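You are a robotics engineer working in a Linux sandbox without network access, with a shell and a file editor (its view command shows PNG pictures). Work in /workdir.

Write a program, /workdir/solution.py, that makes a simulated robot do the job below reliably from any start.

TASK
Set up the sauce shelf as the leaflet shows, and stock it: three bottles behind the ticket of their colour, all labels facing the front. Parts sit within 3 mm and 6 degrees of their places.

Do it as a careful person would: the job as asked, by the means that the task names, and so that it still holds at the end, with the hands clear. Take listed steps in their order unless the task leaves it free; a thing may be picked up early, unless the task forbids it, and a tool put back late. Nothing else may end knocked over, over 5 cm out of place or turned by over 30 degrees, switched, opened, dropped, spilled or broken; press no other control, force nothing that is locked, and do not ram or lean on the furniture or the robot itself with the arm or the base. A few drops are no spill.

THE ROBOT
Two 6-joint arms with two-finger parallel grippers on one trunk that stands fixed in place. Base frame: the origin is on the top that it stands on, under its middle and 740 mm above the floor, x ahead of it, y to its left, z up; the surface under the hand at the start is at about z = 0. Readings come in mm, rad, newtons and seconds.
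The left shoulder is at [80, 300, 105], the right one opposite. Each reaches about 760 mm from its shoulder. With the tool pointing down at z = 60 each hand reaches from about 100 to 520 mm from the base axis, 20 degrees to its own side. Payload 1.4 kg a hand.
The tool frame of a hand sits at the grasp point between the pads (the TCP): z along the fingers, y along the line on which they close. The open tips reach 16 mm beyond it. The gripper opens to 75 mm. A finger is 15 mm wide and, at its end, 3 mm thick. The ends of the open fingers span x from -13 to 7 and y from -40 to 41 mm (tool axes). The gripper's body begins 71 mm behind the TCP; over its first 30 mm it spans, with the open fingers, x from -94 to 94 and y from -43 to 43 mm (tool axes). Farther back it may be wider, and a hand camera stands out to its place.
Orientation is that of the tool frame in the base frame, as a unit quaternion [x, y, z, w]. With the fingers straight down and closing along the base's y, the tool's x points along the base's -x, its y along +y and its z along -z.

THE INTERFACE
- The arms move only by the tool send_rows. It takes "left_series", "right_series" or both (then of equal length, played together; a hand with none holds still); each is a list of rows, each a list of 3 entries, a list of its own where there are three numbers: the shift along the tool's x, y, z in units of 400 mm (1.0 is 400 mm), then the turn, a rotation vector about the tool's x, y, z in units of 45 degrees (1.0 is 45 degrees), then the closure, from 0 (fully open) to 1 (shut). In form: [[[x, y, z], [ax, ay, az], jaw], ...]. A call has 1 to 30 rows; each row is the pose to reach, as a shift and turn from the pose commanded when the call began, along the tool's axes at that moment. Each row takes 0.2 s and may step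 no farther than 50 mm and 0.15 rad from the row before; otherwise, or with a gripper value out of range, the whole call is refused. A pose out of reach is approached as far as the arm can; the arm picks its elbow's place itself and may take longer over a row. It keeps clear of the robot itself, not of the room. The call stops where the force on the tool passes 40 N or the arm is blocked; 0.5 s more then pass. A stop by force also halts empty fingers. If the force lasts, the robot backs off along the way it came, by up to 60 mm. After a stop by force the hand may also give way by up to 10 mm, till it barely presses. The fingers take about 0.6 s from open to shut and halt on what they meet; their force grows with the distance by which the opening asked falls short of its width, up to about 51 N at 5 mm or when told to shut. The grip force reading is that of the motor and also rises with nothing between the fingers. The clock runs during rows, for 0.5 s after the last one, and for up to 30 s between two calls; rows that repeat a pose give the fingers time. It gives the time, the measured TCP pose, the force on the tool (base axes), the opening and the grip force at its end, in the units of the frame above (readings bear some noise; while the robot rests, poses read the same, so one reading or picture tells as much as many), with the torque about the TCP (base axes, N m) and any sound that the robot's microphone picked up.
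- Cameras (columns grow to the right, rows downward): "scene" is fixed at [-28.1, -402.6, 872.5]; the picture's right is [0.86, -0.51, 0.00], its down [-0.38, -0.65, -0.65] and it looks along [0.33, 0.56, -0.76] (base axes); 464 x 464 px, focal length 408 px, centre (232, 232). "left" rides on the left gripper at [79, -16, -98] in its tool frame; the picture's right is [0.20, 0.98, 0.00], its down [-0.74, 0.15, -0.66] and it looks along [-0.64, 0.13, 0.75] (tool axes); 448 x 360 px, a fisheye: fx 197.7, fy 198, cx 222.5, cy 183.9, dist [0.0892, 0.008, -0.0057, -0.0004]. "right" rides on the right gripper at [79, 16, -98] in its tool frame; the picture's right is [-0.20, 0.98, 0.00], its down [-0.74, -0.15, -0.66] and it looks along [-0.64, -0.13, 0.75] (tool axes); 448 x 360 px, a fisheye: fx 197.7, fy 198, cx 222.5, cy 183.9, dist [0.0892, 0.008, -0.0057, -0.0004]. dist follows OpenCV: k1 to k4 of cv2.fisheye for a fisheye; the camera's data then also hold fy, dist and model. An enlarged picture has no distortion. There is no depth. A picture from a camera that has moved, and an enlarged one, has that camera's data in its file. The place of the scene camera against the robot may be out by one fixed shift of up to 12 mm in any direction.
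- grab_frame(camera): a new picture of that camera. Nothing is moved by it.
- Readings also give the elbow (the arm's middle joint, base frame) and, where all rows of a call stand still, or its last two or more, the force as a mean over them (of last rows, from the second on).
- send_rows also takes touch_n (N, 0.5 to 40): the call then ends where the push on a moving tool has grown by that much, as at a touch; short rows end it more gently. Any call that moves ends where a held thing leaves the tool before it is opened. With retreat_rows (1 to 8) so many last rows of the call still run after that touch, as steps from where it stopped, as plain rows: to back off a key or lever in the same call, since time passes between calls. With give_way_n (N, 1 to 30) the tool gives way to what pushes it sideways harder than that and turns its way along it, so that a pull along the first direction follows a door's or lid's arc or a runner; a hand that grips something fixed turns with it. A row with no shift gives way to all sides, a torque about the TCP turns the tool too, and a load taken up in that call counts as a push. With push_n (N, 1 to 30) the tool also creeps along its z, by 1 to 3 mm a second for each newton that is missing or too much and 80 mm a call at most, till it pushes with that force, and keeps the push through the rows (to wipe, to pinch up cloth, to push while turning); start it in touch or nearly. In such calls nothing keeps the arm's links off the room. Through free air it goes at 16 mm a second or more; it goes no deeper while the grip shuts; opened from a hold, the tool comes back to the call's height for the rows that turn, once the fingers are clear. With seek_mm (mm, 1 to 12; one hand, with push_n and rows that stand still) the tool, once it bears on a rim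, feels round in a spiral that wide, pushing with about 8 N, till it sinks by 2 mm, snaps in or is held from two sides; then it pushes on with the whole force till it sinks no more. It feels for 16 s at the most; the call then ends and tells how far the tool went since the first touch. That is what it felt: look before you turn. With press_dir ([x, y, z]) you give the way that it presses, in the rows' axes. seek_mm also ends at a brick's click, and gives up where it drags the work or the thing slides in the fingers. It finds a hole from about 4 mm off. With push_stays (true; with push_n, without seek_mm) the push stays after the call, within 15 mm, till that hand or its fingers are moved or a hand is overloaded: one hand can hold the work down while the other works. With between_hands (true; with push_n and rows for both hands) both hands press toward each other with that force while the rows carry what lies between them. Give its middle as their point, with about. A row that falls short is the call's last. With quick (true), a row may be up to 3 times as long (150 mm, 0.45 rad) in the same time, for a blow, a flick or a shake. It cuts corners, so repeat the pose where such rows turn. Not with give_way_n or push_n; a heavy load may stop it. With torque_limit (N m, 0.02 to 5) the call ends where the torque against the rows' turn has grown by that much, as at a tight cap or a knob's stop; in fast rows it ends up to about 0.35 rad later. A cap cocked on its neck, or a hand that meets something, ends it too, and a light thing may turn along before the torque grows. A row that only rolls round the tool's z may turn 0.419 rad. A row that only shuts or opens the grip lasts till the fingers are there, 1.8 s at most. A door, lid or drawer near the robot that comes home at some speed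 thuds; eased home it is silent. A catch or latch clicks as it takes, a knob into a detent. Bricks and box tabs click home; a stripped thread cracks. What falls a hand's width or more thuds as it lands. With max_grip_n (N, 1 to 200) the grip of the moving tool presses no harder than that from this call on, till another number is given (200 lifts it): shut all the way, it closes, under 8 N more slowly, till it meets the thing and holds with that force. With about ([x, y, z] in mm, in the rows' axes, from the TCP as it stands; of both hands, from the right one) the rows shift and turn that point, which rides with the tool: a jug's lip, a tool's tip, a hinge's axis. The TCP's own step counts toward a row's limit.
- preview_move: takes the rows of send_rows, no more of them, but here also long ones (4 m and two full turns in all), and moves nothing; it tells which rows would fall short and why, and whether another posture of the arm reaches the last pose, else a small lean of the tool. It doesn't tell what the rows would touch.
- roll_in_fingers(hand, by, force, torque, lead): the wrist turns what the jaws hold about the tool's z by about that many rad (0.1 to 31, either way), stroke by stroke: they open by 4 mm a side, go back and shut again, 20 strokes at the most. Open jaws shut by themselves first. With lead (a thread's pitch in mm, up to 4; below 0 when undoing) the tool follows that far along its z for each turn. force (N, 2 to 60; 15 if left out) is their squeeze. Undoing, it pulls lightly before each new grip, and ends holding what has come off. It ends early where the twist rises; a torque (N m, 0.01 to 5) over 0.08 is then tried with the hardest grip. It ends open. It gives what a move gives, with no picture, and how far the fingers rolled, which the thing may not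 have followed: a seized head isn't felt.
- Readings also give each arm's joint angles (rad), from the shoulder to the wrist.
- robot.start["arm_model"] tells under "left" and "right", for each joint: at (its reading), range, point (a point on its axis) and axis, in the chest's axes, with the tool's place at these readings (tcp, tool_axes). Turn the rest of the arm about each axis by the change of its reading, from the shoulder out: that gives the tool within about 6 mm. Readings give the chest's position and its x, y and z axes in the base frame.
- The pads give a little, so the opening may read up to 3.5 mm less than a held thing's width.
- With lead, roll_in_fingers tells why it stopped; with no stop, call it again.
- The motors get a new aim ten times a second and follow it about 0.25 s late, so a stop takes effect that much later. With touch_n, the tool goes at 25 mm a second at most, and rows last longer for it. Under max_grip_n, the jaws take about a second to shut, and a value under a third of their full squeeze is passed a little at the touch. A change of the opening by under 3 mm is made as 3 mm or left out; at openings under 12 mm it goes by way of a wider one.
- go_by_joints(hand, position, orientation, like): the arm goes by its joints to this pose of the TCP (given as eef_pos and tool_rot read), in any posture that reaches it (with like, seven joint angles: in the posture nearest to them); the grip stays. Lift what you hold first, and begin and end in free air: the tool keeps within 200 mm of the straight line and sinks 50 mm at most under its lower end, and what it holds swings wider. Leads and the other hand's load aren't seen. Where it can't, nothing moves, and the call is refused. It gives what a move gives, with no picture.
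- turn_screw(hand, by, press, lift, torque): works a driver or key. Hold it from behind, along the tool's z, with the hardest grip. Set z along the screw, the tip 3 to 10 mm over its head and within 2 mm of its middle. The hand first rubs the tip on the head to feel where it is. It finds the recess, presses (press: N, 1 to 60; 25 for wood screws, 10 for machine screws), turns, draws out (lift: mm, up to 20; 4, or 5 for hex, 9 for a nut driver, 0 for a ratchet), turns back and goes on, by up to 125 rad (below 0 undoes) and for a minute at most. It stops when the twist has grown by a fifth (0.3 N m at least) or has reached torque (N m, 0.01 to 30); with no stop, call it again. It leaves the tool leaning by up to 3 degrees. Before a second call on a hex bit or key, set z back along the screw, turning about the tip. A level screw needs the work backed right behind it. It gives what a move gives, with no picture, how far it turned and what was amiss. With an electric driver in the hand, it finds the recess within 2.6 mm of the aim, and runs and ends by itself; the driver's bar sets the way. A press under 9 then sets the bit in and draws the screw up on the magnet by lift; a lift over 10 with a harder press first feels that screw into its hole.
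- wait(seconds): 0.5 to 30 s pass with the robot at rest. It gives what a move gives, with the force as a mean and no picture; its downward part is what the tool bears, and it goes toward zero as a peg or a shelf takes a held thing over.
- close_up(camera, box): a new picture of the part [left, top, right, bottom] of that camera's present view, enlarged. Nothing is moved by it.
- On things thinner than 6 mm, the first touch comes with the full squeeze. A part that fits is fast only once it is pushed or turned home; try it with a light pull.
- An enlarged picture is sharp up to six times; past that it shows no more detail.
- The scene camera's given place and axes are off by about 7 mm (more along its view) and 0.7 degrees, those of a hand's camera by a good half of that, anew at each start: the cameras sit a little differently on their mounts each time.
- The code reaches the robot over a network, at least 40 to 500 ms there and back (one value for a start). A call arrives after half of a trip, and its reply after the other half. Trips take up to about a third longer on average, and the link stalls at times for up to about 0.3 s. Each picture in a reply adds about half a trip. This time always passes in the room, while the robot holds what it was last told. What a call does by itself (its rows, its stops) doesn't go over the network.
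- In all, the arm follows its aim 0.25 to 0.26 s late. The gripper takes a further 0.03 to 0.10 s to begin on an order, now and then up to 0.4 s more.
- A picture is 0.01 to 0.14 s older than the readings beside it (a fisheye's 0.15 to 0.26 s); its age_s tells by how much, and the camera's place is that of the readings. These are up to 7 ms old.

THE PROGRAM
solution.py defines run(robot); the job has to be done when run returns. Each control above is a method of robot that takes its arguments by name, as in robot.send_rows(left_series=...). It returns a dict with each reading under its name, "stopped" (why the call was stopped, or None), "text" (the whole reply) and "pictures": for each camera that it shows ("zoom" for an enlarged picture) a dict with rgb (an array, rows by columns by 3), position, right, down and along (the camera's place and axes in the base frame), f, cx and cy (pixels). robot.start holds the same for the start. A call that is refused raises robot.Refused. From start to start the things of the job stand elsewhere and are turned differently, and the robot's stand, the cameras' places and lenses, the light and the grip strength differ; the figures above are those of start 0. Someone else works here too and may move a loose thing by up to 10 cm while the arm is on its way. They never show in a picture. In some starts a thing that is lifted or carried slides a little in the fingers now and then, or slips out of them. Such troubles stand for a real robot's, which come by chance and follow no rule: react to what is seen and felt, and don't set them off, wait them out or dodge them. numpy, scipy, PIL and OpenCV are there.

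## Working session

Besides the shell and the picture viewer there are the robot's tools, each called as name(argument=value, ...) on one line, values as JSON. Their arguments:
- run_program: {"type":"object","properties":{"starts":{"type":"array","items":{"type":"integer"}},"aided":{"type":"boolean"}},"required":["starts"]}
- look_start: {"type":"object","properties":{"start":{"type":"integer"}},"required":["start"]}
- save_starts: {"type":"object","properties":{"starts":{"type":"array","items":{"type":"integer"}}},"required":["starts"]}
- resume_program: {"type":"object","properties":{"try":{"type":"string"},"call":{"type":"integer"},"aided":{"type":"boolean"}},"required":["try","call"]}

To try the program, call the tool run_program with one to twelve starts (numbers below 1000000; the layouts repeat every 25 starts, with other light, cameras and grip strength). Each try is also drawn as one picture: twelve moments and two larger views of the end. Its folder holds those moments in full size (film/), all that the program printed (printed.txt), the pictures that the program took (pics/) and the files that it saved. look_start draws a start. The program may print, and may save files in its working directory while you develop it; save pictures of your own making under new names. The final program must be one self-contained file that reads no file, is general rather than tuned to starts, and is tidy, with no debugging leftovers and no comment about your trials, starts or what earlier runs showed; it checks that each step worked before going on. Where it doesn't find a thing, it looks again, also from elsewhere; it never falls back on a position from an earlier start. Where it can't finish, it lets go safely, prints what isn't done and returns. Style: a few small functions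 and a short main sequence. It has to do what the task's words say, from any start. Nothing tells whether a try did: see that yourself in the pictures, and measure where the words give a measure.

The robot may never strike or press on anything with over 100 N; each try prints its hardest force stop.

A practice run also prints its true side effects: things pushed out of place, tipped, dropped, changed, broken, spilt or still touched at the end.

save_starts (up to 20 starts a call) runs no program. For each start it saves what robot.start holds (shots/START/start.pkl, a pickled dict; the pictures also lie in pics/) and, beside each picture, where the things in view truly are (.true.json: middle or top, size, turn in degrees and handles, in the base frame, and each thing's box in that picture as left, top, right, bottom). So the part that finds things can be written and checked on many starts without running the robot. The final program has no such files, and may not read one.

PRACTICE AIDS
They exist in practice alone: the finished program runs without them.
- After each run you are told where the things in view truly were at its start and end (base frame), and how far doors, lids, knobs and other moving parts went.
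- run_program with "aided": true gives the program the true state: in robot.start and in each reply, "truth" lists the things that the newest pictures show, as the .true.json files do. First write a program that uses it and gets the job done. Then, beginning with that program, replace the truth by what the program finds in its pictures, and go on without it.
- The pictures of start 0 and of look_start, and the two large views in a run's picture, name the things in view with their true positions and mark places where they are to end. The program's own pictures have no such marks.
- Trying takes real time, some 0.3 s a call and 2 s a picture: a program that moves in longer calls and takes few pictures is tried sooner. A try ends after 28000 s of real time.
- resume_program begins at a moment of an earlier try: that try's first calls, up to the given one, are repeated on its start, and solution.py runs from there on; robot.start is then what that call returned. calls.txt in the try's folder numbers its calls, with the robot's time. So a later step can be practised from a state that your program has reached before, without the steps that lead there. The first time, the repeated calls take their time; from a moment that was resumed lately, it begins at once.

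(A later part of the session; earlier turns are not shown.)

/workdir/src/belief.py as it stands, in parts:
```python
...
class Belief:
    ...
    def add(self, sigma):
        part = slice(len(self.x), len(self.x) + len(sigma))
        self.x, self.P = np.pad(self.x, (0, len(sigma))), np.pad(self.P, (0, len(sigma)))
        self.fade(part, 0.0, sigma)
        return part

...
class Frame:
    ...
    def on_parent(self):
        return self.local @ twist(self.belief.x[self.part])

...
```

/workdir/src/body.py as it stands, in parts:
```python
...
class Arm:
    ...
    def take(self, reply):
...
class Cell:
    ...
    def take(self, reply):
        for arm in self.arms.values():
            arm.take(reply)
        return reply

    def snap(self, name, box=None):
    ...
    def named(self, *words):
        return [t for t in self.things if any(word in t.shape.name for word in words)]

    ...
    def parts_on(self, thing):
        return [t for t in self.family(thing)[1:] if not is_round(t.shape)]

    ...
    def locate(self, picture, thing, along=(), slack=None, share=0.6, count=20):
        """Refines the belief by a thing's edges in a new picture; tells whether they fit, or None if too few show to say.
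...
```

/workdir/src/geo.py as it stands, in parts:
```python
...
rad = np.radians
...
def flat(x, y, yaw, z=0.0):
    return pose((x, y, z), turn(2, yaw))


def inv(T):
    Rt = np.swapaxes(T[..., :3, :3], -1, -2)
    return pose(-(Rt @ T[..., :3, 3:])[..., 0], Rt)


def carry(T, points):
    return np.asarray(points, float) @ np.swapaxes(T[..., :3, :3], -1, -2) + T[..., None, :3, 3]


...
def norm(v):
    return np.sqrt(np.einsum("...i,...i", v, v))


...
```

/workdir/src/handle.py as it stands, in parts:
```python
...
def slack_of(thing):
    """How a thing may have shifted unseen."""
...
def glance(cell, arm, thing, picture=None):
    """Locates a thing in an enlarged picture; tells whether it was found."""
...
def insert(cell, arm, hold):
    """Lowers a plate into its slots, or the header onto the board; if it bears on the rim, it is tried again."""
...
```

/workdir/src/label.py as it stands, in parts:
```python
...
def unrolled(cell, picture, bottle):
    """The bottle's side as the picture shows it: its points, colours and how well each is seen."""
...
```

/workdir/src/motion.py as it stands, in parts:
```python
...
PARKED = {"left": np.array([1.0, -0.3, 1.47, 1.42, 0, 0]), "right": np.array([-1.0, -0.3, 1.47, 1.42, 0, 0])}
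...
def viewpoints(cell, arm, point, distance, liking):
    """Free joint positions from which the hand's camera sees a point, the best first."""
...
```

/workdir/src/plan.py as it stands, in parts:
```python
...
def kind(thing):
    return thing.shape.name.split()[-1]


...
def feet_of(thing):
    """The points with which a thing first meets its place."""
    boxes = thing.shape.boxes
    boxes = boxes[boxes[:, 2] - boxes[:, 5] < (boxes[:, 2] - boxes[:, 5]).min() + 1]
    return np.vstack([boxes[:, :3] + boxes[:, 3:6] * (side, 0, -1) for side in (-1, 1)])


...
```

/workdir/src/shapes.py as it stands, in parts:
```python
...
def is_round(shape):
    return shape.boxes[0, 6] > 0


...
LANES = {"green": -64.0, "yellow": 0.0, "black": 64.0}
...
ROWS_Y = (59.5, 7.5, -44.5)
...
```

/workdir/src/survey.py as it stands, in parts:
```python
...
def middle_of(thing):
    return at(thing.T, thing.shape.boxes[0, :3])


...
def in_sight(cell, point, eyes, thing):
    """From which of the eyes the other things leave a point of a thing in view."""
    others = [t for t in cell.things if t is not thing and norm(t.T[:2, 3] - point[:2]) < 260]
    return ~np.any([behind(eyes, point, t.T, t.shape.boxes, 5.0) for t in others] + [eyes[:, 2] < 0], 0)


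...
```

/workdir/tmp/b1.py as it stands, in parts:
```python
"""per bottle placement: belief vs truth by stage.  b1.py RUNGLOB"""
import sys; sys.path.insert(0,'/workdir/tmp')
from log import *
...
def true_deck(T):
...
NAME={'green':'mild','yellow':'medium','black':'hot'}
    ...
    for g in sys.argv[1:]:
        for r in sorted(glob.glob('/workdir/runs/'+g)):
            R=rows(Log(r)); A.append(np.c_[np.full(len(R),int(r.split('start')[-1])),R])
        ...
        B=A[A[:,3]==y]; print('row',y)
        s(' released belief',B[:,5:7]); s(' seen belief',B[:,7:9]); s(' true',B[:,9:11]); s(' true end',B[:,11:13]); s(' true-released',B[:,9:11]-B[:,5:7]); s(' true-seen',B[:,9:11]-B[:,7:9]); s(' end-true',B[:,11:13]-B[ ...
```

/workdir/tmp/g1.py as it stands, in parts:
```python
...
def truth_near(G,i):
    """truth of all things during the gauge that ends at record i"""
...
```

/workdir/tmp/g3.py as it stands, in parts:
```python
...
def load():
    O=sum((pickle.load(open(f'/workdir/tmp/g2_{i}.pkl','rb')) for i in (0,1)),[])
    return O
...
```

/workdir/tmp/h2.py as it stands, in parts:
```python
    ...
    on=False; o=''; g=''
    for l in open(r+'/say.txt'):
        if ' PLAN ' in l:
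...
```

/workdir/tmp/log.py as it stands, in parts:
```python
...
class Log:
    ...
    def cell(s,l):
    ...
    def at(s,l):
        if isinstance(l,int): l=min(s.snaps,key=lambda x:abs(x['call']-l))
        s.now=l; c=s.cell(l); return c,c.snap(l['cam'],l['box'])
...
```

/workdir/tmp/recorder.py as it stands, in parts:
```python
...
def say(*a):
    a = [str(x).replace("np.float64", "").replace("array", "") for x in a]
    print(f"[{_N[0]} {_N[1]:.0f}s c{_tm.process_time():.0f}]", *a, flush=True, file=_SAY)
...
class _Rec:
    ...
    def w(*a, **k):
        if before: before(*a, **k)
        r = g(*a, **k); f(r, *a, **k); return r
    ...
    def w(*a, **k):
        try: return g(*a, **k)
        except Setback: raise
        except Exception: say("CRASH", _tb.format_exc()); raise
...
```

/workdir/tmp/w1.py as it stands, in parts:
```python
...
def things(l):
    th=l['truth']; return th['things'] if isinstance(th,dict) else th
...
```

```bash
cd /workdir; cat > tmp/b2.py <<'EOF'
"""per bottle placement: deck locates in bring_over / looks, release belief, truth"""
import sys; sys.path.insert(0,'/workdir/tmp')
from log import *
from b1 import true_deck,NAME
import re
np.set_printoptions(precision=1,suppress=True,linewidth=200)
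for r in sorted(glob.glob('/workdir/runs/'+sys.argv[1])):
    G=Log(r); say=open(r+'/say.txt').read().split('\n'); D=np.array([(l['call'],*t['centre'][:2],t['yaw']) for l in G.snaps for t in l['truth'] or [] if 'deck' in t['name']])
    ch=np.flatnonzero(abs(np.diff(D[:,1:],axis=0)).max(1)>0); print(G.number,'deck moves',[(int(D[i+1,0]),*(D[i+1,1:]-D[i,1:]).astype(int).tolist()) for i in ch])
    cur=[]
    for s in say:
        if 'PLAN' in s or 'SHIFT' in s: cur=[]; pl=s; 
        if 'HELD' in s: cur=[]
        m=re.search(r'locate deck (ok|NO) \[(.*?)\] \[(.*?)\] \[(.*?)\]',s.replace('np.float64','').replace('((','(').replace('))',')'))
        if m: v=np.array(m[3].split(),float); cur.append(m[2].split('(')[1].split(',')[0]+('+' if m[1]=='ok' else '-')+(f"({v[0]:.0f},{v[1]:.0f},{v[2]:.0f})" if norm(v)>2.5 else ''))
        if 'swoop' in s: cur.append('s')
        if 'stood' in s and 'bottle' in pl:
            n=int(s[1:].split()[0]); l=next(m for m in G.snaps if m['call']>n); c=G.cell(l); f=np.array(eval(s.split('stood')[1])).mean(0)
            prev=[m for m in G.snaps if m['call']<=n][-1]; k=[a['held'] for a in prev['state']['arms'].values() if a['held'] is not None][0]; t=c.things[k]
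            if t.parent is not c.deck: continue
            col=t.shape.name.split()[0]; row=int(np.argmin([abs(y-t.on_parent[1,3]) for y in ROWS_Y])); goal=np.array([LANES[col],ROWS_Y[row]])
            g=next(m for m in G.L if m['kind']=='gauge' and m['call']>n); e=G.cell(g).things[k].on_parent[:2,3]-goal
            if row>=int(sys.argv[2]): print('  ',n,col[0],row,l['cam'][0],' '.join(cur),'released',f,'gauged',e,'***' if norm(e-f[:2])>3 else '')
EOF
python tmp/b2.py '031_start2*' 1
```

```text
200 deck moves []
   582 b 1 r 484+(-1,-2,2) s 202+(-2,-2,3) s 200+ s s s released [1.7 0.6 1.1] gauged [ 1.8 -0.4] 
   612 g 1 l 516+ s 209+ s 193+ s released [ 0.1 -0.2  1.4] gauged [0.3 0. ] 
   638 y 1 r 201+(-3,5,4) s 37+ s 13- s s s released [ 0.5 -3.1  1.9] gauged [ 2.3 -2.2] 
   718 b 2 l 49+ s 177+ s 189+ s s s released [-0.2 -0.2  0.5] gauged [0.8 0.3] 
   745 y 2 l 423+ s 353+ s 356+ s released [-0.7  0.   0.2] gauged [-1.8 -0.6] 
   792 g 2 l 504+ s 264+ s 270+ s s s released [0.  1.4 2.2] gauged [0.9 1.9] 
202 deck moves []
   508 b 1 l 299+ s 129+ s 116+ s released [-0.3  0.1  1.7] gauged [0.  1.5] 
   533 y 1 l 395+(-2,-0,-1) s 92+(1,-3,-2) s 93+ s s released [-0.2 -0.1  2.5] gauged [ 0.5 -3.1] ***
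   557 g 1 l 494+ s 176+ s 171+ s s s released [1.1 0.1 1.7] gauged [1.8 1.7] 
   692 y 2 l 442+ s 387+ s 388+ s s s released [-1.  -0.7  0.2] gauged [-0.8 -0.7] 
   716 b 2 r 78+(-2,3,3) s 168+(-2,-5,1) s 170+ s s released [ 0.6 -0.6  1.1] gauged [-0.4 -1.3] 
   747 g 2 l 171+(-0,-0,-3) s 270+ s 276+ s s s released [-1.5  0.2  2. ] gauged [-0.9  0.5] 
203 deck moves []
   627 g 1 l 315+ s 193+ s 184+ s released [-0.3 -0.2  0. ] gauged [-0.1 -0.9] 
   652 y 1 l 479+ s 275+ s 264+ s released [-0.4  0.1  1.5] gauged [ 0.2 -2.3] 
   724 b 1 l 647+ s 288+ s 271+ s released [-0.4 -0.1  2.2] gauged [-1.3 -0.2] 
   842 g 2 l 332- 333+(-1,4,1) s 258+ s 260+ s released [-0.8  0.2  1.9] gauged [-0.8  0.4] 
   882 y 2 l 512+(2,-2,-1) s 420+ s 420+ s s released [0.7 0.3 0.9] gauged [ 0.2 -0.6] 
   921 b 2 l 87+ s 118+ s 120+ s released [-0.4  0.2  1.6] gauged [-0.6  1.2] 
205 deck moves []
   622 g 1 s 455+(1,1,2) s 397+ s 380+ s s s released [ 0.1 -0.9  3.8] gauged [-4.   0.2] ***
   660 y 1 s 179+(0,-3,4) s 38+ s 14+ s s s released [-1.5 -1.4  3. ] gauged [-3.5  1.4] ***
   691 b 1 l 309+ s 210+ s 187+ s released [-0.6 -0.3  1.7] gauged [-2.5 -0.1] 
   782 g 2 l 239+(2,2,3) s 125+(-1,-3,-0) s 128+ s s released [-0.4  0.3  1.6] gauged [-1.8  3.7] ***
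   820 b 2 l 153+ s 119+ s 128+ s released [ 0.7 -0.6  1.8] gauged [-0.7  3.2] ***
   879 y 2 l 33+ s 30+ s 15+ s s released [0.  0.6 1.7] gauged [-2.   4.9] ***
208 deck moves []
   523 b 1 l 631+ s 105+ s 105+ s released [ 0.3 -0.1  0.9] gauged [ 0.8 -1.7] 
   546 g 1 l 611+ s 280+ s 255+ s released [0.4 0.3 1.4] gauged [-0.2  0.2] 
   575 y 1 l 111+(-1,-4,-1) s 132+ s 119+ s s s released [ 0.2 -0.3 -0.1] gauged [ 1.  -1.3] 
   638 y 2 r 141+(1,3,3) s 263+(-1,-1,3) s 260+ s released [-0.6  0.1  2.8] gauged [-1.   1.7] 
   668 b 2 l 48+(2,5,-0) s 83+(-1,-5,-1) s 118+ s s s released [-1.   0.2  1.3] gauged [-3.3  0.2] 
   712 g 2 l 653+ s 427+(1,-2,0) s 450+ s released [-0.2 -0.1  1.7] gauged [-0.1 -0. ] 
209 deck moves []
   601 b 1 r 593+(-4,-1,3) s 234+ s 229+ s released [0.5 0.5 0.8] gauged [-0.6 -2. ] 
   625 y 1 r 404+(-2,3,2) s 133+(-3,-3,2) s 133+ s s s released [-0.8 -0.2  1.1] gauged [-1.  -0.1] 
   653 g 1 r 192+(-2,6,2) s 58+(-4,-2,2) s 54+ s s s released [-1.3 -1.1  1.1] gauged [-1.4  3.4] ***
   787 b 2 r 522+(-3,-1,3) 349+ s 256+(-2,-2,1) s 271+ s released [ 0.2 -0.3  2.4] gauged [ 0.2 -1.9] 
   814 g 2 r 258+(-2,6,3) s 220+(-3,-6,0) s 220+ s released [ 0.  -0.2  1.9] gauged [-0.5  1.2] 
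   837 y 2 r 436+ s 339+(-2,-4,1) s 350+ s s s released [-1.6  0.   1.1] gauged [-1.7  1. ] 
213 deck moves []
   557 g 1 l 607+ s 271+ s 255+ s s s released [-0.1 -1.1  1.6] gauged [ 0.8 -1. ] 
   586 b 1 r 313+(-2,1,4) s 179+ s 177+ s s s released [ 0.9 -0.3  1.2] gauged [ 1.1 -1.1] 
   613 y 1 r 96+(-2,13,2) s 93+(-1,2,4) s 99+ s s s released [-5.4 -5.1  1. ] gauged [0.2 2. ] ***
   682 b 2 l 299+ s 454+ s 437+ s s released [0.1 0.4 2.4] gauged [ 0.  -0.2] 
   712 g 2 r 113+(-2,12,3) s 135- s 140- s s s released [-4.4 -3.   3.6] gauged [4.4 4.3] ***
   746 y 2 r 91+(-5,12,3) s 226- s 224- s s s released [-0.6 -3.8  1.4] gauged [-3.7  4.8] ***
215 deck moves []
217 deck moves []
   511 b 1 l 289+(1,3,-0) s 151+ s 165+ s released [ 0.2 -0.5  1.2] gauged [-4.9 -0.4] ***
   536 y 1 r 276+ s 119+(2,2,2) s 119+ s s released [0.  0.5 0.9] gauged [1.  4.2] ***
   562 g 1 r 271+(0,2,2) s 171+ s 167+ s s released [-0.1 -0.7  0.9] gauged [-0.4  0.7] 
   713 b 2 r 90+(0,7,3) s 157+(4,-7,-1) s 154+ s s s released [ 0.5 -0.2  2.1] gauged [2.9 2.8] ***
   755 g 2 l 272+ s 170+(-0,-4,0) s 170+ s s s released [0.3 0.4 1.4] gauged [-2.3  1.7] 
   796 y 2 l 59+(0,4,1) s 52- s 51+ s released [0.6 0.6 1.7] gauged [-1.5  4.6] ***
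219 deck moves []
222 deck moves []
   680 g 1 l 390+(3,-1,-0) s 275+ s 272+ s s s released [-1.6 -0.4  1.5] gauged [-2.1  2.3] 
   703 y 1 l 371+ s 229+ s 218+ s released [0.4 0.5 1.9] gauged [-0.2 -0.3] 
   745 b 1 l 312+ s 200+ s 188+ s s s released [0.1 0.2 2. ] gauged [-1.7  1.2] 
   887 y 2 l 197+(3,-1,1) s 129+ s 132+ s released [ 0.3 -0.5  0.9] gauged [-3.1  2.4] ***
   928 b 2 l 35- 34- s 0- s 0- s released [-0.5 -0.1  1.6] gauged [-5.2  3.3] ***
   964 g 2 l 113+(1,-2,1) s 122+ s 122+ s released [ 0.  -0.6  1.8] gauged [-2.2  1.1] 
   1202 b 2 l 99+(2,-2,1) s 123+(-2,-3,1) s 118+ s released [-0.3 -0.6  1.9] gauged [0.3 2.3] 
223 deck moves []
   541 g 1 r 125+(0,10,4) s 129+ s 126+ s s released [-0.6 -0.4  0.1] gauged [-1.   2.5] 
   569 y 1 r 137+(1,3,2) s 130+ s 127+ s s s released [-0.4 -0.2  1.6] gauged [-2.2  2. ] 
   595 b 1 r 93+(0,2,2) s 64+ s 71+ s s s released [ 1.9 -0.9  1.7] gauged [1.4 3.4] ***
   784 g 2 r 135+(4,1,2) s 227+(-3,-1,0) s 238+ s released [ 0.1 -0.2  1.2] gauged [-0.1 -2.1] 
   814 b 2 r 72+ s 160+(2,-2,1) s 184+ s s s released [-0.6  0.3  0.6] gauged [-1.2 -0.4] 
   858 y 2 l 101+(1,6,1) s 66+(-2,-1,-0) s 65+ s released [-0.1 -0.5  1.4] gauged [-2.6  3.7] ***
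```

```bash
cd /workdir; grep -h "LEANS" runs/031_start2*/say.txt | cut -c1-80 | tr '\n' ';' | sed 's/  */ /g'; cat > tmp/b3.py <<'EOF'
"""replay bottle placements with variants: b3.py GLOB part"""
import sys; sys.path.insert(0,'/workdir/tmp')
from log import *
from b1 import true_deck,NAME
from g1 import truth_near
def low_of(c): return [t for t in c.parts_on(c.deck) if kind(t) not in('board','header')]
def make(slack,low,marks,board=False):
    def deck(c,p,first):
        s=slack_of(c.deck) if slack and first else None
        ok=c.locate(p,c.deck,low_of(c) if low else c.parts_on(c.deck),s,count=20 if first else 12); n=0
        if board: b=c.named('board')[0]; c.locate(p,b,c.parts_on(b),slack_of(b))
        if marks:
            for b in sorted(c.named('bottle'),key=lambda b:norm(b.T[:3,3]-p.T[:3,3])):
                if b.parent is c.deck and (b.gauged or marks==2) and (not first or marks==3): n+=bool(c.locate(p,b,count=14))
        return ok,n
    return deck
VAR=dict(old=make(1,0,0),noslack=make(0,0,0),low=make(0,1,0),marks=make(0,0,1),lowmarks=make(0,1,1),lowmarks3=make(0,1,3),lowboard=make(0,1,1,True))
if len(sys.argv)>3: exec(open(sys.argv[3]).read())
out=[]
for r in sorted(glob.glob('/workdir/runs/'+sys.argv[1]))[int(sys.argv[2])::2]:
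    G=Log(r)
    def held(l):
        for a,d in l['state']['arms'].items():
            if d['held'] is not None and 'bottle' in l['state']['things'][d['held']]['name']: return a
    S=[(i,l) for i,l in enumerate(G.L) if l['kind']=='snap']; starts=[i for (j,m),(i,l) in zip(S,S[1:]) if 'bring_over' in l['by'] and 'view_block' in l['by'] and held(l) and 'bring_over' not in m['by']]
    for i0 in starts:
        i1=next(i for i,l in S if i>i0 and (not held(l) or 'recover' in l['by'] or l['cam']=='scene'))
        if 'let_go' not in G.L[i1]['by']: continue
        side=held(G.L[i0]); k=G.L[i0]['state']['arms'][side]['held']; after=G.cell(G.L[i1])
        if after.things[k].parent is not after.deck: continue
        ig=next((i for i,l in enumerate(G.L) if i>i1 and l['kind']=='gauge'),None)
        if ig is None: continue
        gauged=G.cell(G.L[ig]).things[k].on_parent[:2,3]; t=after.things[k]; col=t.shape.name.split()[0]; row=int(np.argmin([abs(y-gauged[1]) for y in ROWS_Y]))
        T=truth_near(G,ig); D=inv(true_deck(T)); u=[at(D,u['centre'])[:2] for u in T if u['name'].startswith(NAME[col]) and norm(at(D,u['centre'])[:2]-gauged)<15]
        ref=(u[0]+gauged+(0,.6))/2 if u else gauged+(0,.6)
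        last=[i for i in range(i0,i1) if G.L[i]['kind']=='call' and G.L[i]['name']=='send_rows'][-3]
        for name,deck in VAR.items():
            c=G.cell(G.L[i0]); arm=c.arms[side]; R=[]
            for i in range(i0,last+1):
                l=G.L[i]
                if l['kind']=='call' and l['name'] not in('grab_frame','close_up'): c.take(l['reply'])
                if l['kind']!='snap': continue
                G.now=l; p=c.snap(l['cam'],l['box'])
                if 'view_block' in l['by']: R.append(deck(c,p,True)); f0=carry(inv(c.deck.T)@arm.T@inv(arm.T)@arm.held.T,feet_of(arm.held)).mean(0)
                elif 'look_at_feet' in l['by']: glance(c,arm,arm.held,p); R.append(deck(c,p,False))
                else: glance(c,arm,arm.held,p)
            f=carry(inv(c.deck.T)@arm.held.T,feet_of(arm.held)).mean(0)
            out.append((name,G.number,G.L[i0]['call'],col[0],row,side[0],R,f[:2]-ref))
pickle.dump(out,open(f'/workdir/tmp/b3_{sys.argv[2]}.pkl','wb'))
EOF
cat > tmp/b4.py <<'EOF'
import pickle,numpy as np
np.set_printoptions(precision=1,suppress=True,linewidth=200)
O=sum((pickle.load(open(f'/workdir/tmp/b3_{i}.pkl','rb')) for i in (0,1)),[])
for n in dict.fromkeys(o[0] for o in O):
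    s=f'{n:10s}'
    for row in range(3):
        E=np.array([o[7] for o in O if o[0]==n and o[4]==row]); d=np.hypot(*E.T); s+=f" | {len(E)} m{E.mean(0)} sd{E.std(0)} >2.5:{(d>2.5).sum()} >4:{(d>4).sum()}"
    A=[o for o in O if o[0]==n]; print(s,'first ok',np.mean([o[6][0][0] is True for o in A]).round(2),'F',np.mean([o[6][0][0] is False for o in A]).round(2),'last',np.mean([o[6][-1][0] is True for o in A]).round(2),'marks',np.mean([o[6][-1][1] for o in A]).round(1))
EOF
export OMP_NUM_THREADS=1; time (python tmp/b3.py '031_start*' 0 & python tmp/b3.py '031_start*' 1; wait); python tmp/b4.py
```

```text
[872 1612s c181] LEANS False [ 0.4 89.2 196.4];[782 1418s c164] LEANS True [ 0.7 93.4 196.4];[803 1458s c165] LEANS False [ 0.4 89.8 196.6];[960 2077s c267] LEANS True [ -1.5 96.2 197.1];[986 2128s c269] LEANS False [ -1. 90.2 197.6];[1058 2069s c258] LEANS False [ 0.8 88.3 197.3];[864 1579s c182] LEANS True [ -0.4 94.1 197. ];[889 1628s c184] LEANS False [ -0.8 88.5 197. ];[960 1639s c194] LEANS False [ -0.9 87.8 197.1];[867 1611s c160] LEANS True [ -0.7 95.2 196.7];[888 1657s c161] LEANS False [ -0.7 90.2 196.5];[930 1803s c188] LEANS True [ -0.7 94. 199.3];[946 1829s c189] LEANS False [ -0.7 88.9 199.5];[1350 3108s c326] LEANS True [ -0.5 93.6 198.7];[1387 3206s c329] LEANS False [ -0. 90.2 198.9];[961 1749s c177] LEANS False [ 1.2 89.6 197.3];old        | 32 m[-0.2 -0.4] sd[1.1 1.9] >2.5:8 >4:2 | 28 m[ 0.2 -1.5] sd[1.8 2.5] >2.5:11 >4:6 | 31 m[ 0.6 -2.3] sd[2.1 2.9] >2.5:13 >4:9 first ok 0.96 F 0.03 last 0.91 marks 0.0
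noslack    | 32 m[-0.1 -0.4] sd[1.1 2. ] >2.5:9 >4:2 | 28 m[ 0.3 -0.7] sd[1.9 1.9] >2.5:9 >4:4 | 31 m[ 0.3 -1.5] sd[2.3 2.3] >2.5:13 >4:10 first ok 0.91 F 0.08 last 0.92 marks 0.0
low        | 32 m[-0.1  0. ] sd[1.2 3.1] >2.5:10 >4:5 | 28 m[ 0.2 -0.4] sd[1.8 2. ] >2.5:7 >4:4 | 31 m[ 0.4 -1.2] sd[2.2 2.1] >2.5:11 >4:7 first ok 0.81 F 0.04 last 0.95 marks 0.0
marks      | 32 m[-0.1 -0.4] sd[1.1 2. ] >2.5:9 >4:2 | 28 m[ 0.2 -0.7] sd[1.9 1.8] >2.5:9 >4:4 | 31 m[ 0.3 -1.4] sd[2.2 1.9] >2.5:12 >4:9 first ok 0.91 F 0.08 last 0.95 marks 1.3
lowmarks   | 32 m[-0.1  0. ] sd[1.2 3.1] >2.5:10 >4:5 | 28 m[ 0.2 -0.4] sd[1.8 1.8] >2.5:6 >4:4 | 31 m[ 0.4 -1. ] sd[2.1 1.6] >2.5:10 >4:5 first ok 0.81 F 0.04 last 0.96 marks 1.3
lowmarks3  | 32 m[-0.1  0. ] sd[1.2 3. ] >2.5:10 >4:5 | 28 m[ 0.1 -0.6] sd[1.8 1.8] >2.5:7 >4:3 | 31 m[ 0.5 -1.4] sd[2.1 2.1] >2.5:9 >4:4 first ok 0.81 F 0.04 last 0.96 marks 1.3
lowboard   | 32 m[-0.1 -0.1] sd[1.1 2.9] >2.5:9 >4:4 | 28 m[ 0.3 -0.5] sd[1.9 1.9] >2.5:7 >4:5 | 31 m[ 0.3 -1.2] sd[2.1 1.8] >2.5:11 >4:6 first ok 0.81 F 0.04 last 0.98 marks 1.3
real	9m34.456s
user	14m43.238s
sys	0m4.377s
```

```bash
cd /workdir; cat > tmp/h7.py <<'EOF'
import sys; sys.path.insert(0,'/workdir/tmp')
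from log import *
for r in sorted(glob.glob('/workdir/runs/'+sys.argv[1])):
    G=Log(r); K=None; o=[]; last=None
    for l in G.snaps:
        T={t['name']:t for t in l['truth'] or []}; K=T.get('shelf deck',K); st=l['state']; h=next((t for t in st['things'] if t['name']=='header'),None)
        if 'header sign' in T and K and h and isinstance(h['parent'],int) and st['things'][h['parent']]['name']=='board':
            y=at(inv(flat(*K['centre'][:2],rad(K['yaw']))),T['header sign']['centre'])[1]-89.2
            if last is None or abs(y-last)>1.5:
                c=G.cell(l); b=at(inv(c.deck.T),middle_of(c.named('header')[0]))[1]-89.2; n=sum(t.parent is c.deck for t in c.things[:] if is_round(t.shape)); hd=[a.held.shape.name for a in c.arms.values() if a.held]
                o.append(f"{l['call']}:{y:.1f}/{b:.1f} n{n} {hd or ''}"); last=y
    print(G.number,*o,sep=' | ')
EOF
python tmp/h7.py '031_start*'; python tmp/h7.py '028_start*'
```

```text
200 | 291:0.1/0.9 n0 
202 | 271:-0.2/0.7 n0  | 422:4.8/0.7 n1  | 802:0.8/0.8 n9 
203 | 277:0.2/-0.2 n0  | 422:6.1/-0.2 n1  | 980:1.2/1.4 n9 
205 | 294:-0.9/-3.8 n0 
208 | 278:0.2/1.1 n0  | 455:4.4/0.7 n2 ['black bottle'] | 811:-7.2/7.6 n9  | 818:-1.9/7.6 n9  | 881:-6.0/5.7 n9 
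209 | 250:-1.1/-0.1 n0 
213 | 261:-0.4/1.3 n0  | 434:6.7/1.0 n2  | 882:1.7/2.1 n9 
215 | 1126:-15.1/1.3 n0 
217 | 277:-0.0/-0.7 n0  | 478:4.4/-0.4 n3  | 945:0.3/1.0 n9 
219
222 | 351:0.4/-6.1 n0  | 500:3.3/-6.1 n0 ['green bottle'] | 506:0.4/-6.1 n1  | 530:5.4/-6.1 n1 ['black bottle'] | 1368:1.3/0.3 n9 
223 | 254:-0.6/-0.5 n0  | 413:4.5/-0.6 n2  | 682:0.4/-0.6 n6 
125 | 301:0.1/1.3 n0 
126 | 244:-0.1/-0.6 n0 
127 | 286:-0.2/0.5 n0 
130 | 295:-1.1/-1.8 n0 
134 | 240:-1.1/-0.2 n0 
140 | 243:-0.1/-0.8 n0 
141 | 320:0.2/2.2 n0 
142 | 251:-0.9/-2.0 n0 
147 | 352:0.4/-3.4 n0 
156 | 257:1.6/1.1 n0 
158 | 268:0.2/1.5 n0 
173 | 269:-0.6/-1.7 n0 
```

```bash
cd /workdir; cat > tmp/g8.py <<'EOF'
"""predicted label visibility from dedicated viewpoints"""
import sys; sys.path.insert(0,'/workdir/tmp')
from log import *
np.set_printoptions(precision=1,suppress=True,linewidth=200)
for run in sys.argv[1:]:
    G=Log('031_start'+run); seen=set()
    for l in G.L:
        if l['kind']!='gauge': continue
        c=G.cell(l); B=[b for b in c.named('bottle') if b.parent is c.deck]
        if len(B) in seen: continue
        seen.add(len(B)); y=min(b.on_parent[1,3] for b in B); F=sorted([b for b in B if b.on_parent[1,3]<y+15],key=lambda b:b.on_parent[0,3])
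        for a in c.arms.values(): a.read=PARKED[a.side]
        for b in F:
          o=[]
          for arm in c.arms.values():
            point=at(b.T,(0,-26,52)); front=b.T[:3,1]
            def liking(Q,rays): return 5*rays@front+4*in_sight(c,point,point-200*rays,b)
            Q=viewpoints(c,arm,point,200,liking)
            if not len(Q): o.append('none'); continue
            arm.read=Q[0]-arm.error; G.now=next(m for m in G.snaps if m['cam']==arm.side and m['box'] is None); p=c.snap(arm.side)
            W=[unrolled(c,p,t)[2] for t in F]; o.append(f"{arm.side[0]} eye {at(inv(b.T),p.T[:3,3]).round(-1).astype(int)} W {[int(w.sum()) for w in W]} text {[int(w[60:104,130:230].sum()) for w in W]}"); arm.read=PARKED[arm.side]
          print(run,len(B),b.shape.name[0],*o,sep=' | ')
EOF
export OMP_NUM_THREADS=1; python tmp/g8.py 205 203 > tmp/o1.txt & python tmp/g8.py 222 217 > tmp/o2.txt; wait; cat tmp/o1.txt tmp/o2.txt | sed 's/  */ /g'
```

```text
205 | 3 | g | l eye [150 -90 160] W [4848, 8811, 0] text [2186, 2608, 0] | r eye [ -90 -200 170] W [13360, 10427, 7442] text [3877, 3255, 2964]
205 | 3 | y | l eye [ 80 -40 140] W [574, 2966, 0] text [197, 1148, 0] | r eye [-220 -220 140] W [2491, 7723, 2654] text [941, 3112, 1096]
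205 | 3 | b | l eye [-70 -60 180] W [0, 1700, 7826] text [0, 674, 1662] | r eye [-150 -210 190] W [15451, 14231, 11999] text [4351, 3879, 3446]
205 | 6 | g | l eye [ 50 -80 160] W [10720, 1745, 0] text [2760, 479, 0] | r eye [-120 -190 170] W [11322, 7495, 6000] text [3520, 3080, 2763]
205 | 6 | y | l eye [ 0 -70 240] W [4977, 1988, 4961] text [1153, 767, 1237] | r eye [-180 -110 120] W [9024, 4340, 3675] text [2805, 2413, 2155]
205 | 6 | b | l eye [-130 -50 210] W [0, 3061, 2816] text [0, 625, 1104] | r eye [-170 -200 190] W [14440, 12127, 9213] text [4199, 3667, 3205]
205 | 9 | g | l eye [ 10 -30 250] W [0, 214, 0] text [0, 19, 0] | r eye [-120 -190 150] W [9525, 6823, 6106] text [3602, 3162, 2819]
205 | 9 | y | l eye [ 50 0 280] W [726, 0, 0] text [38, 0, 0] | r eye [-170 -130 120] W [9069, 5465, 4370] text [3164, 2706, 2376]
205 | 9 | b | l eye [-80 0 310] W [0, 0, 596] text [0, 0, 0] | r eye [-210 -180 190] W [9964, 8685, 6859] text [3822, 3277, 2870]
203 | 3 | g | l eye [ 70 -190 130] W [15339, 15809, 14238] text [4022, 4398, 4207] | r eye [220 60 360] W [33, 40, 711] text [0, 0, 0]
203 | 3 | y | l eye [ 50 -230 100] W [11697, 15527, 16480] text [3871, 4339, 4400] | r eye [200 20 170] W [0, 430, 5100] text [0, 0, 0]
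203 | 3 | b | l eye [ 50 -190 80] W [6450, 8390, 12453] text [3151, 3328, 2742] | r eye [210 40 190] W [0, 0, 9309] text [0, 0, 397]
203 | 6 | g | l eye [ 0 -200 160] W [15366, 14830, 11358] text [4395, 4090, 3564] | r eye [170 90 320] W [2152, 4049, 509] text [0, 0, 0]
203 | 6 | y | l eye [ 70 -210 100] W [8579, 12944, 14946] text [3649, 4212, 4400] | r eye [140 160 350] W [370, 871, 1530] text [0, 0, 0]
203 | 6 | b | l eye [ 60 -210 160] W [7720, 12205, 15280] text [3146, 3589, 4126] | r eye [180 60 90] W [0, 0, 5064] text [0, 0, 254]
203 | 9 | g | l eye [ 100 -210 90] W [6178, 7084, 9636] text [3527, 3725, 4380] | r eye [120 230 300] W [528, 292, 0] text [0, 0, 0]
203 | 9 | y | l eye [ 90 -200 100] W [6720, 9328, 9661] text [3295, 3935, 4366] | r eye [130 100 370] W [2096, 3334, 1251] text [0, 0, 0]
203 | 9 | b | l eye [ 0 -190 110] W [4487, 9639, 7223] text [2922, 4179, 3799] | r eye [210 140 330] W [3, 0, 6497] text [0, 0, 0]
222 | 3 | g | l eye [ 90 -120 150] W [11402, 8287, 0] text [3151, 2893, 0] | r eye [-130 -200 140] W [1457, 7621, 5499] text [0, 3156, 2854]
222 | 3 | y | l eye [ 60 -70 170] W [4512, 8148, 2151] text [1854, 1939, 807] | r eye [-250 -170 180] W [6495, 5582, 4556] text [2619, 2604, 2430]
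222 | 3 | b | l eye [ 60 -80 180] W [2769, 6762, 9232] text [1368, 2132, 2440] | r eye [-210 -190 180] W [10870, 8867, 7398] text [2308, 3293, 2938]
222 | 6 | g | l eye [ 60 -120 260] W [9137, 1164, 6835] text [2575, 0, 2350] | r eye [-160 -170 140] W [6366, 6324, 4545] text [2999, 2619, 2557]
222 | 6 | y | l eye [120 -90 180] W [0, 4185, 9784] text [0, 1423, 2344] | r eye [-180 -130 180] W [11224, 4274, 3138] text [3072, 1279, 1616]
222 | 6 | b | l eye [ 70 -80 220] W [3404, 5717, 7667] text [1382, 2014, 1744] | r eye [-230 -160 180] W [11117, 8701, 5447] text [3286, 2715, 2627]
222 | 9 | g | l eye [-20 -70 260] W [1318, 4269, 3707] text [586, 1141, 1437] | r eye [-190 -150 140] W [8817, 4349, 3619] text [2749, 2420, 2126]
222 | 9 | y | l eye [ 40 -20 240] W [418, 0, 0] text [227, 0, 0] | r eye [-220 -120 120] W [7539, 805, 3188] text [2748, 234, 1895]
222 | 9 | b | l eye [ 80 -70 200] W [0, 0, 9141] text [0, 0, 1872] | r eye [-270 -130 180] W [8792, 5063, 4010] text [2866, 2488, 2196]
217 | 3 | g | l eye [-130 -140 190] W [8044, 89, 2664] text [1454, 0, 1400] | r eye [ 30 -260 120] W [16588, 16568, 13102] text [4383, 4387, 4150]
217 | 3 | y | l eye [-130 -100 210] W [10313, 8012, 3876] text [2818, 2300, 1910] | r eye [ 20 -200 120] W [10587, 16030, 15788] text [2591, 4389, 4299]
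217 | 3 | b | l eye [-120 -160 170] W [14154, 14013, 11251] text [4261, 3842, 3241] | r eye [ 10 -240 120] W [4710, 14550, 16444] text [945, 4218, 4400]
217 | 6 | g | l eye [-160 -80 190] W [9165, 11, 0] text [2021, 0, 0] | r eye [ -20 -190 110] W [15963, 12691, 7544] text [4389, 3957, 3309]
217 | 6 | y | l eye [-130 -130 200] W [12210, 7009, 5384] text [3359, 1824, 2376] | r eye [ -20 -290 110] W [12176, 8135, 10147] text [4271, 1840, 4243]
217 | 6 | b | l eye [-160 -120 170] W [12728, 11833, 6089] text [3884, 3099, 2550] | r eye [ -60 -260 120] W [5969, 11017, 13623] text [1359, 1950, 4343]
217 | 9 | g | l eye [ -20 -100 170] W [7791, 6869, 0] text [3487, 1870, 0] | r eye [ 60 -220 100] W [7149, 9966, 9936] text [2817, 4400, 4206]
217 | 9 | y | l eye [ 40 -120 170] W [2799, 9825, 9063] text [0, 3668, 3784] | r eye [ -10 -210 90] W [6251, 9822, 9786] text [2228, 4400, 4159]
217 | 9 | b | l eye [ -90 -130 210] W [7377, 9319, 10097] text [2804, 3755, 3066] | r eye [ 20 -230 50] W [241, 9217, 4124] text [147, 4179, 1565]
```

```bash
cd /workdir; python tmp/g1.py 031_start223 v | cut -c1-330; python tmp/g1.py 031_start203 v | tail -7 | cut -c1-330; grep -h SETBACK runs/031_start2{00,02,03,05,08,09,13,17,22,23}/say.txt | cut -c1-110
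```

```text
223 456 g0 [2.2 -0.9 -3.5]/[1.7 -0.2 -2. ] y0 [0.4 -1.9 -0.3]/[0.8 -0.2 -1. ] b0 [-1.8 -2.3 0.1]
      shift b0 [-1.8 -2.3  0.1]
      shift y0 [ 0.4 -1.9 -0.3]
      shift g0 [ 2.2 -0.9 -3.5]
223 517 g0 [-1.1 0.1 0.5]/[-1.6 1.2 1.9] y0 [0.8 -1.4 -0.5]/[0.9 -0.2 -1.1] b0 [-0.4 0.3 1.1]/[-0.1 0.8 -1.1]
223 613 g1 [-1. 2.5 -1.6]/[-1.2 3.4 -1.1] g0 [-2.8 -0. 0.5]/[-2.6 1. -1.1] y0 [-1.1 -0.7 -0.5]/[-0.5 1.6 -4.1] y1 [-2.2 2. -0.1]/[-1.8 2.4 -1.1] b1 [1.4 3.4 -0.6] b0 [-2.9 0.7 1.1]
      shift b1 [ 1.4  3.4 -0.6]
      shift y1 [-2.2  2.  -0.1]
      shift g1 [-1.   2.5 -1.6]
      shift b0 [-2.9  0.7  1.1]
      shift g0 [-2.8 -0.   0.5]
223 697 g1 [1.1 0.5 0.4]/[1.3 0.9 -0. ] g0 [-2.9 1.3 0.4]/[-2.9 2. -1. ] y0 [-1.6 0.2 -0.5]/[-0.6 1.7 -4. ] y1 [0.6 -0.1 0.3]/[0.5 0.9 -0. ] b1 [-0.8 1.4 -0.2] b0 [-1.2 1.6 -0.2]
      shift g0 [-2.9  1.3  0.4]
223 727 g1 [1.6 0.6 1. ]/[1.3 0.9 -0. ] g0 [-2.8 -0.6 -0.1]/[-3.5 -0.1 -1. ] y0 [-0.3 0.5 -0.5]/[-0.6 1.7 -4. ] y1 [0.7 0.1 0.3]/[0.5 0.9 -0. ] b1 [-0.4 1.6 0.5] b0 [-1.2 0.7 -0.2]
      shift g0 [-2.8 -0.6 -0.1]
223 760 g1 [1.8 0.4 1. ]/[1.3 0.9 -0. ] g0 [-2.6 -0.8 -0.2]/[-3.5 -0.1 -0. ] y0 [-0.7 -0.5 -0.5]/[-0.6 1.7 -4. ] y1 [0.4 -0.2 0.3]/[0.5 0.9 -0. ] b1 [-0.9 1.3 0.5] b0 [-0.1 1. -0.2]
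223 875 g2 [-0.1 -2.1 -0.4]/[-0.4 -1.4 -1. ] g1 [0.9 1.6 -0.3]/[0.9 2.9 -0. ] g0 [-3.2 -0.8 -0.2]/[-3.5 -0.1 -0. ] y2 [-2.6 3.7 -0.2]/[-2.4 4.5 -1. ] y0 [-1.9 -0.2 -0.5]/[-0.6 1.7 -4. ] y1 [-0.1 2.5 0.3]/[0.9 4. -0. ] b1 [-1.8 3.4 0.5] b0 [-0.3 1.8 -0.2] b2 [-1.2 -0.4 0.7]
      shift y2 [-2.6  3.7 -0.2]
      shift g2 [-0.1 -2.1 -0.4]
      shift b1 [-1.8  3.4  0.5]
      shift y1 [-0.1  2.5  0.3]
223 937 g2 [0.6 -0.2 -3. ]/[0.2 0.7 -1. ] g1 [1.5 1.9 -0.3]/[0.9 2.9 -0. ] g0 [-3.1 -1. -0.2]/[-3.5 -0.1 -0. ] y2 [-0.7 0.6 -1.1]/[-0.6 0.7 -1. ] y0 [-1. 0.9 -0.5]/[-0.6 1.7 -4. ] y1 [0. 0.5 0.8]/[0.3 1.9 -0. ] b1 [1.6 0.3 0.1] b0 [-1. 1. -0.2] b2 [-0.8 -0.1 0.7]
row 0 17 true-bel mean [0.06, 1.16, -1.48] sd [0.57, 0.54, 1.76] max [1.3 2.3 3.5]
row 1 12 true-bel mean [0.01, 0.86, -0.39] sd [0.41, 0.39, 0.5] max [1.  1.5 1. ]
row 2 4 true-bel mean [-0.05, 0.64, 0.17] sd [0.24, 0.28, 1.09] max [0.3 0.9 2. ]
203 741 g1 [-0.1 -0.9 -0.1]/[-0.5 0.5 -1.8] g0 [0.1 0.5 0.1]/[0.9 1.5 4.2] y1 [0.2 -2.3 0.2]/[0.6 -1. -1.8] y0 [0.2 0.5 -0.6]/[1.2 2.2 2.2] b0 [1.3 -0. 0.7] b1 [-1.3 -0.2 -0.2]
      shift y1 [ 0.2 -2.3  0.2]
203 767 g1 [-0.2 -0.6 -0.1]/[-0.5 0.5 -1.8] g0 [0.8 0.1 0.1]/[0.9 1.5 4.2] y1 [-0.1 1.6 -0.2]/[-0.1 2.1 -1.8] y0 [0.5 1.2 -0.6]/[1.2 2.2 2.2] b0 [1.1 -0.4 0.7] b1 [-1.2 0. -0.2]
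203 938 g2 [-0.8 0.4 0.1]/[-1.7 1.4 -0.8] g1 [0.3 1.1 -0.1]/[-1.3 2.5 -2.8] g0 [1.1 -0.2 0.1]/[0.9 1.5 4.2] y2 [0.2 -0.6 0.9]/[0.4 -0.1 -0.8] y1 [0.2 1.1 -0.2]/[-0.1 2.1 -1.8] y0 [0.6 0.2 -0.6]/[1.2 2.2 2.2] b2 [-0.6 1.2 0.4] b0 [1.7 -0.1 0.7] b1 [-1.2 0.8 -0.2]
row 0 12 true-bel mean [0.43, 1.31, 3.39] sd [0.53, 0.43, 0.67] max [1.1 2.  4.4]
row 1 6 true-bel mean [-0.36, 1.11, -1.85] sd [0.61, 0.33, 0.39] max [1.6 1.5 2.7]
row 2 2 true-bel mean [-0.39, 0.73, -1.29] sd [0.56, 0.22, 0.37] max [1.  1.  1.7]
[242 423s c36] SETBACK the deck is not where it was
[690 1478s c172] SETBACK a move was refused (row 1 steps farther than a row can; nothing moved)
[695 1489s c175] SETBACK the black bottle or its place has shifted
[796 1714s c213] SETBACK the deck is not where it was
[624 1236s c169] SETBACK the right arm stopped short (out of reach)
[662 1319s c178] SETBACK the right arm stopped short (out of reach)
[719 1429s c189] SETBACK the left arm stopped short (out of reach)
[1021 1999s c244] SETBACK the left arm stopped short (out of reach)
[810 1466s c174] SETBACK the right arm stopped short (held back)
[827 1500s c176] SETBACK the deck is not where it was
[880 1612s c183] SETBACK the fingers did not close well on the header
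[319 504s c44] SETBACK the left arm stopped short (out of reach)
[439 707s c54] SETBACK a pose is out of the right arm's reach
[307 709s c48] SETBACK the deck is not where it was
[323 755s c54] SETBACK no way was found to bring the header to its place
[474 1112s c103] SETBACK the deck is not where it was
[565 1358s c158] SETBACK the deck is not where it was
[1133 2637s c278] SETBACK the black bottle is out of reach
[1158 2687s c282] SETBACK the deck is not where it was
```

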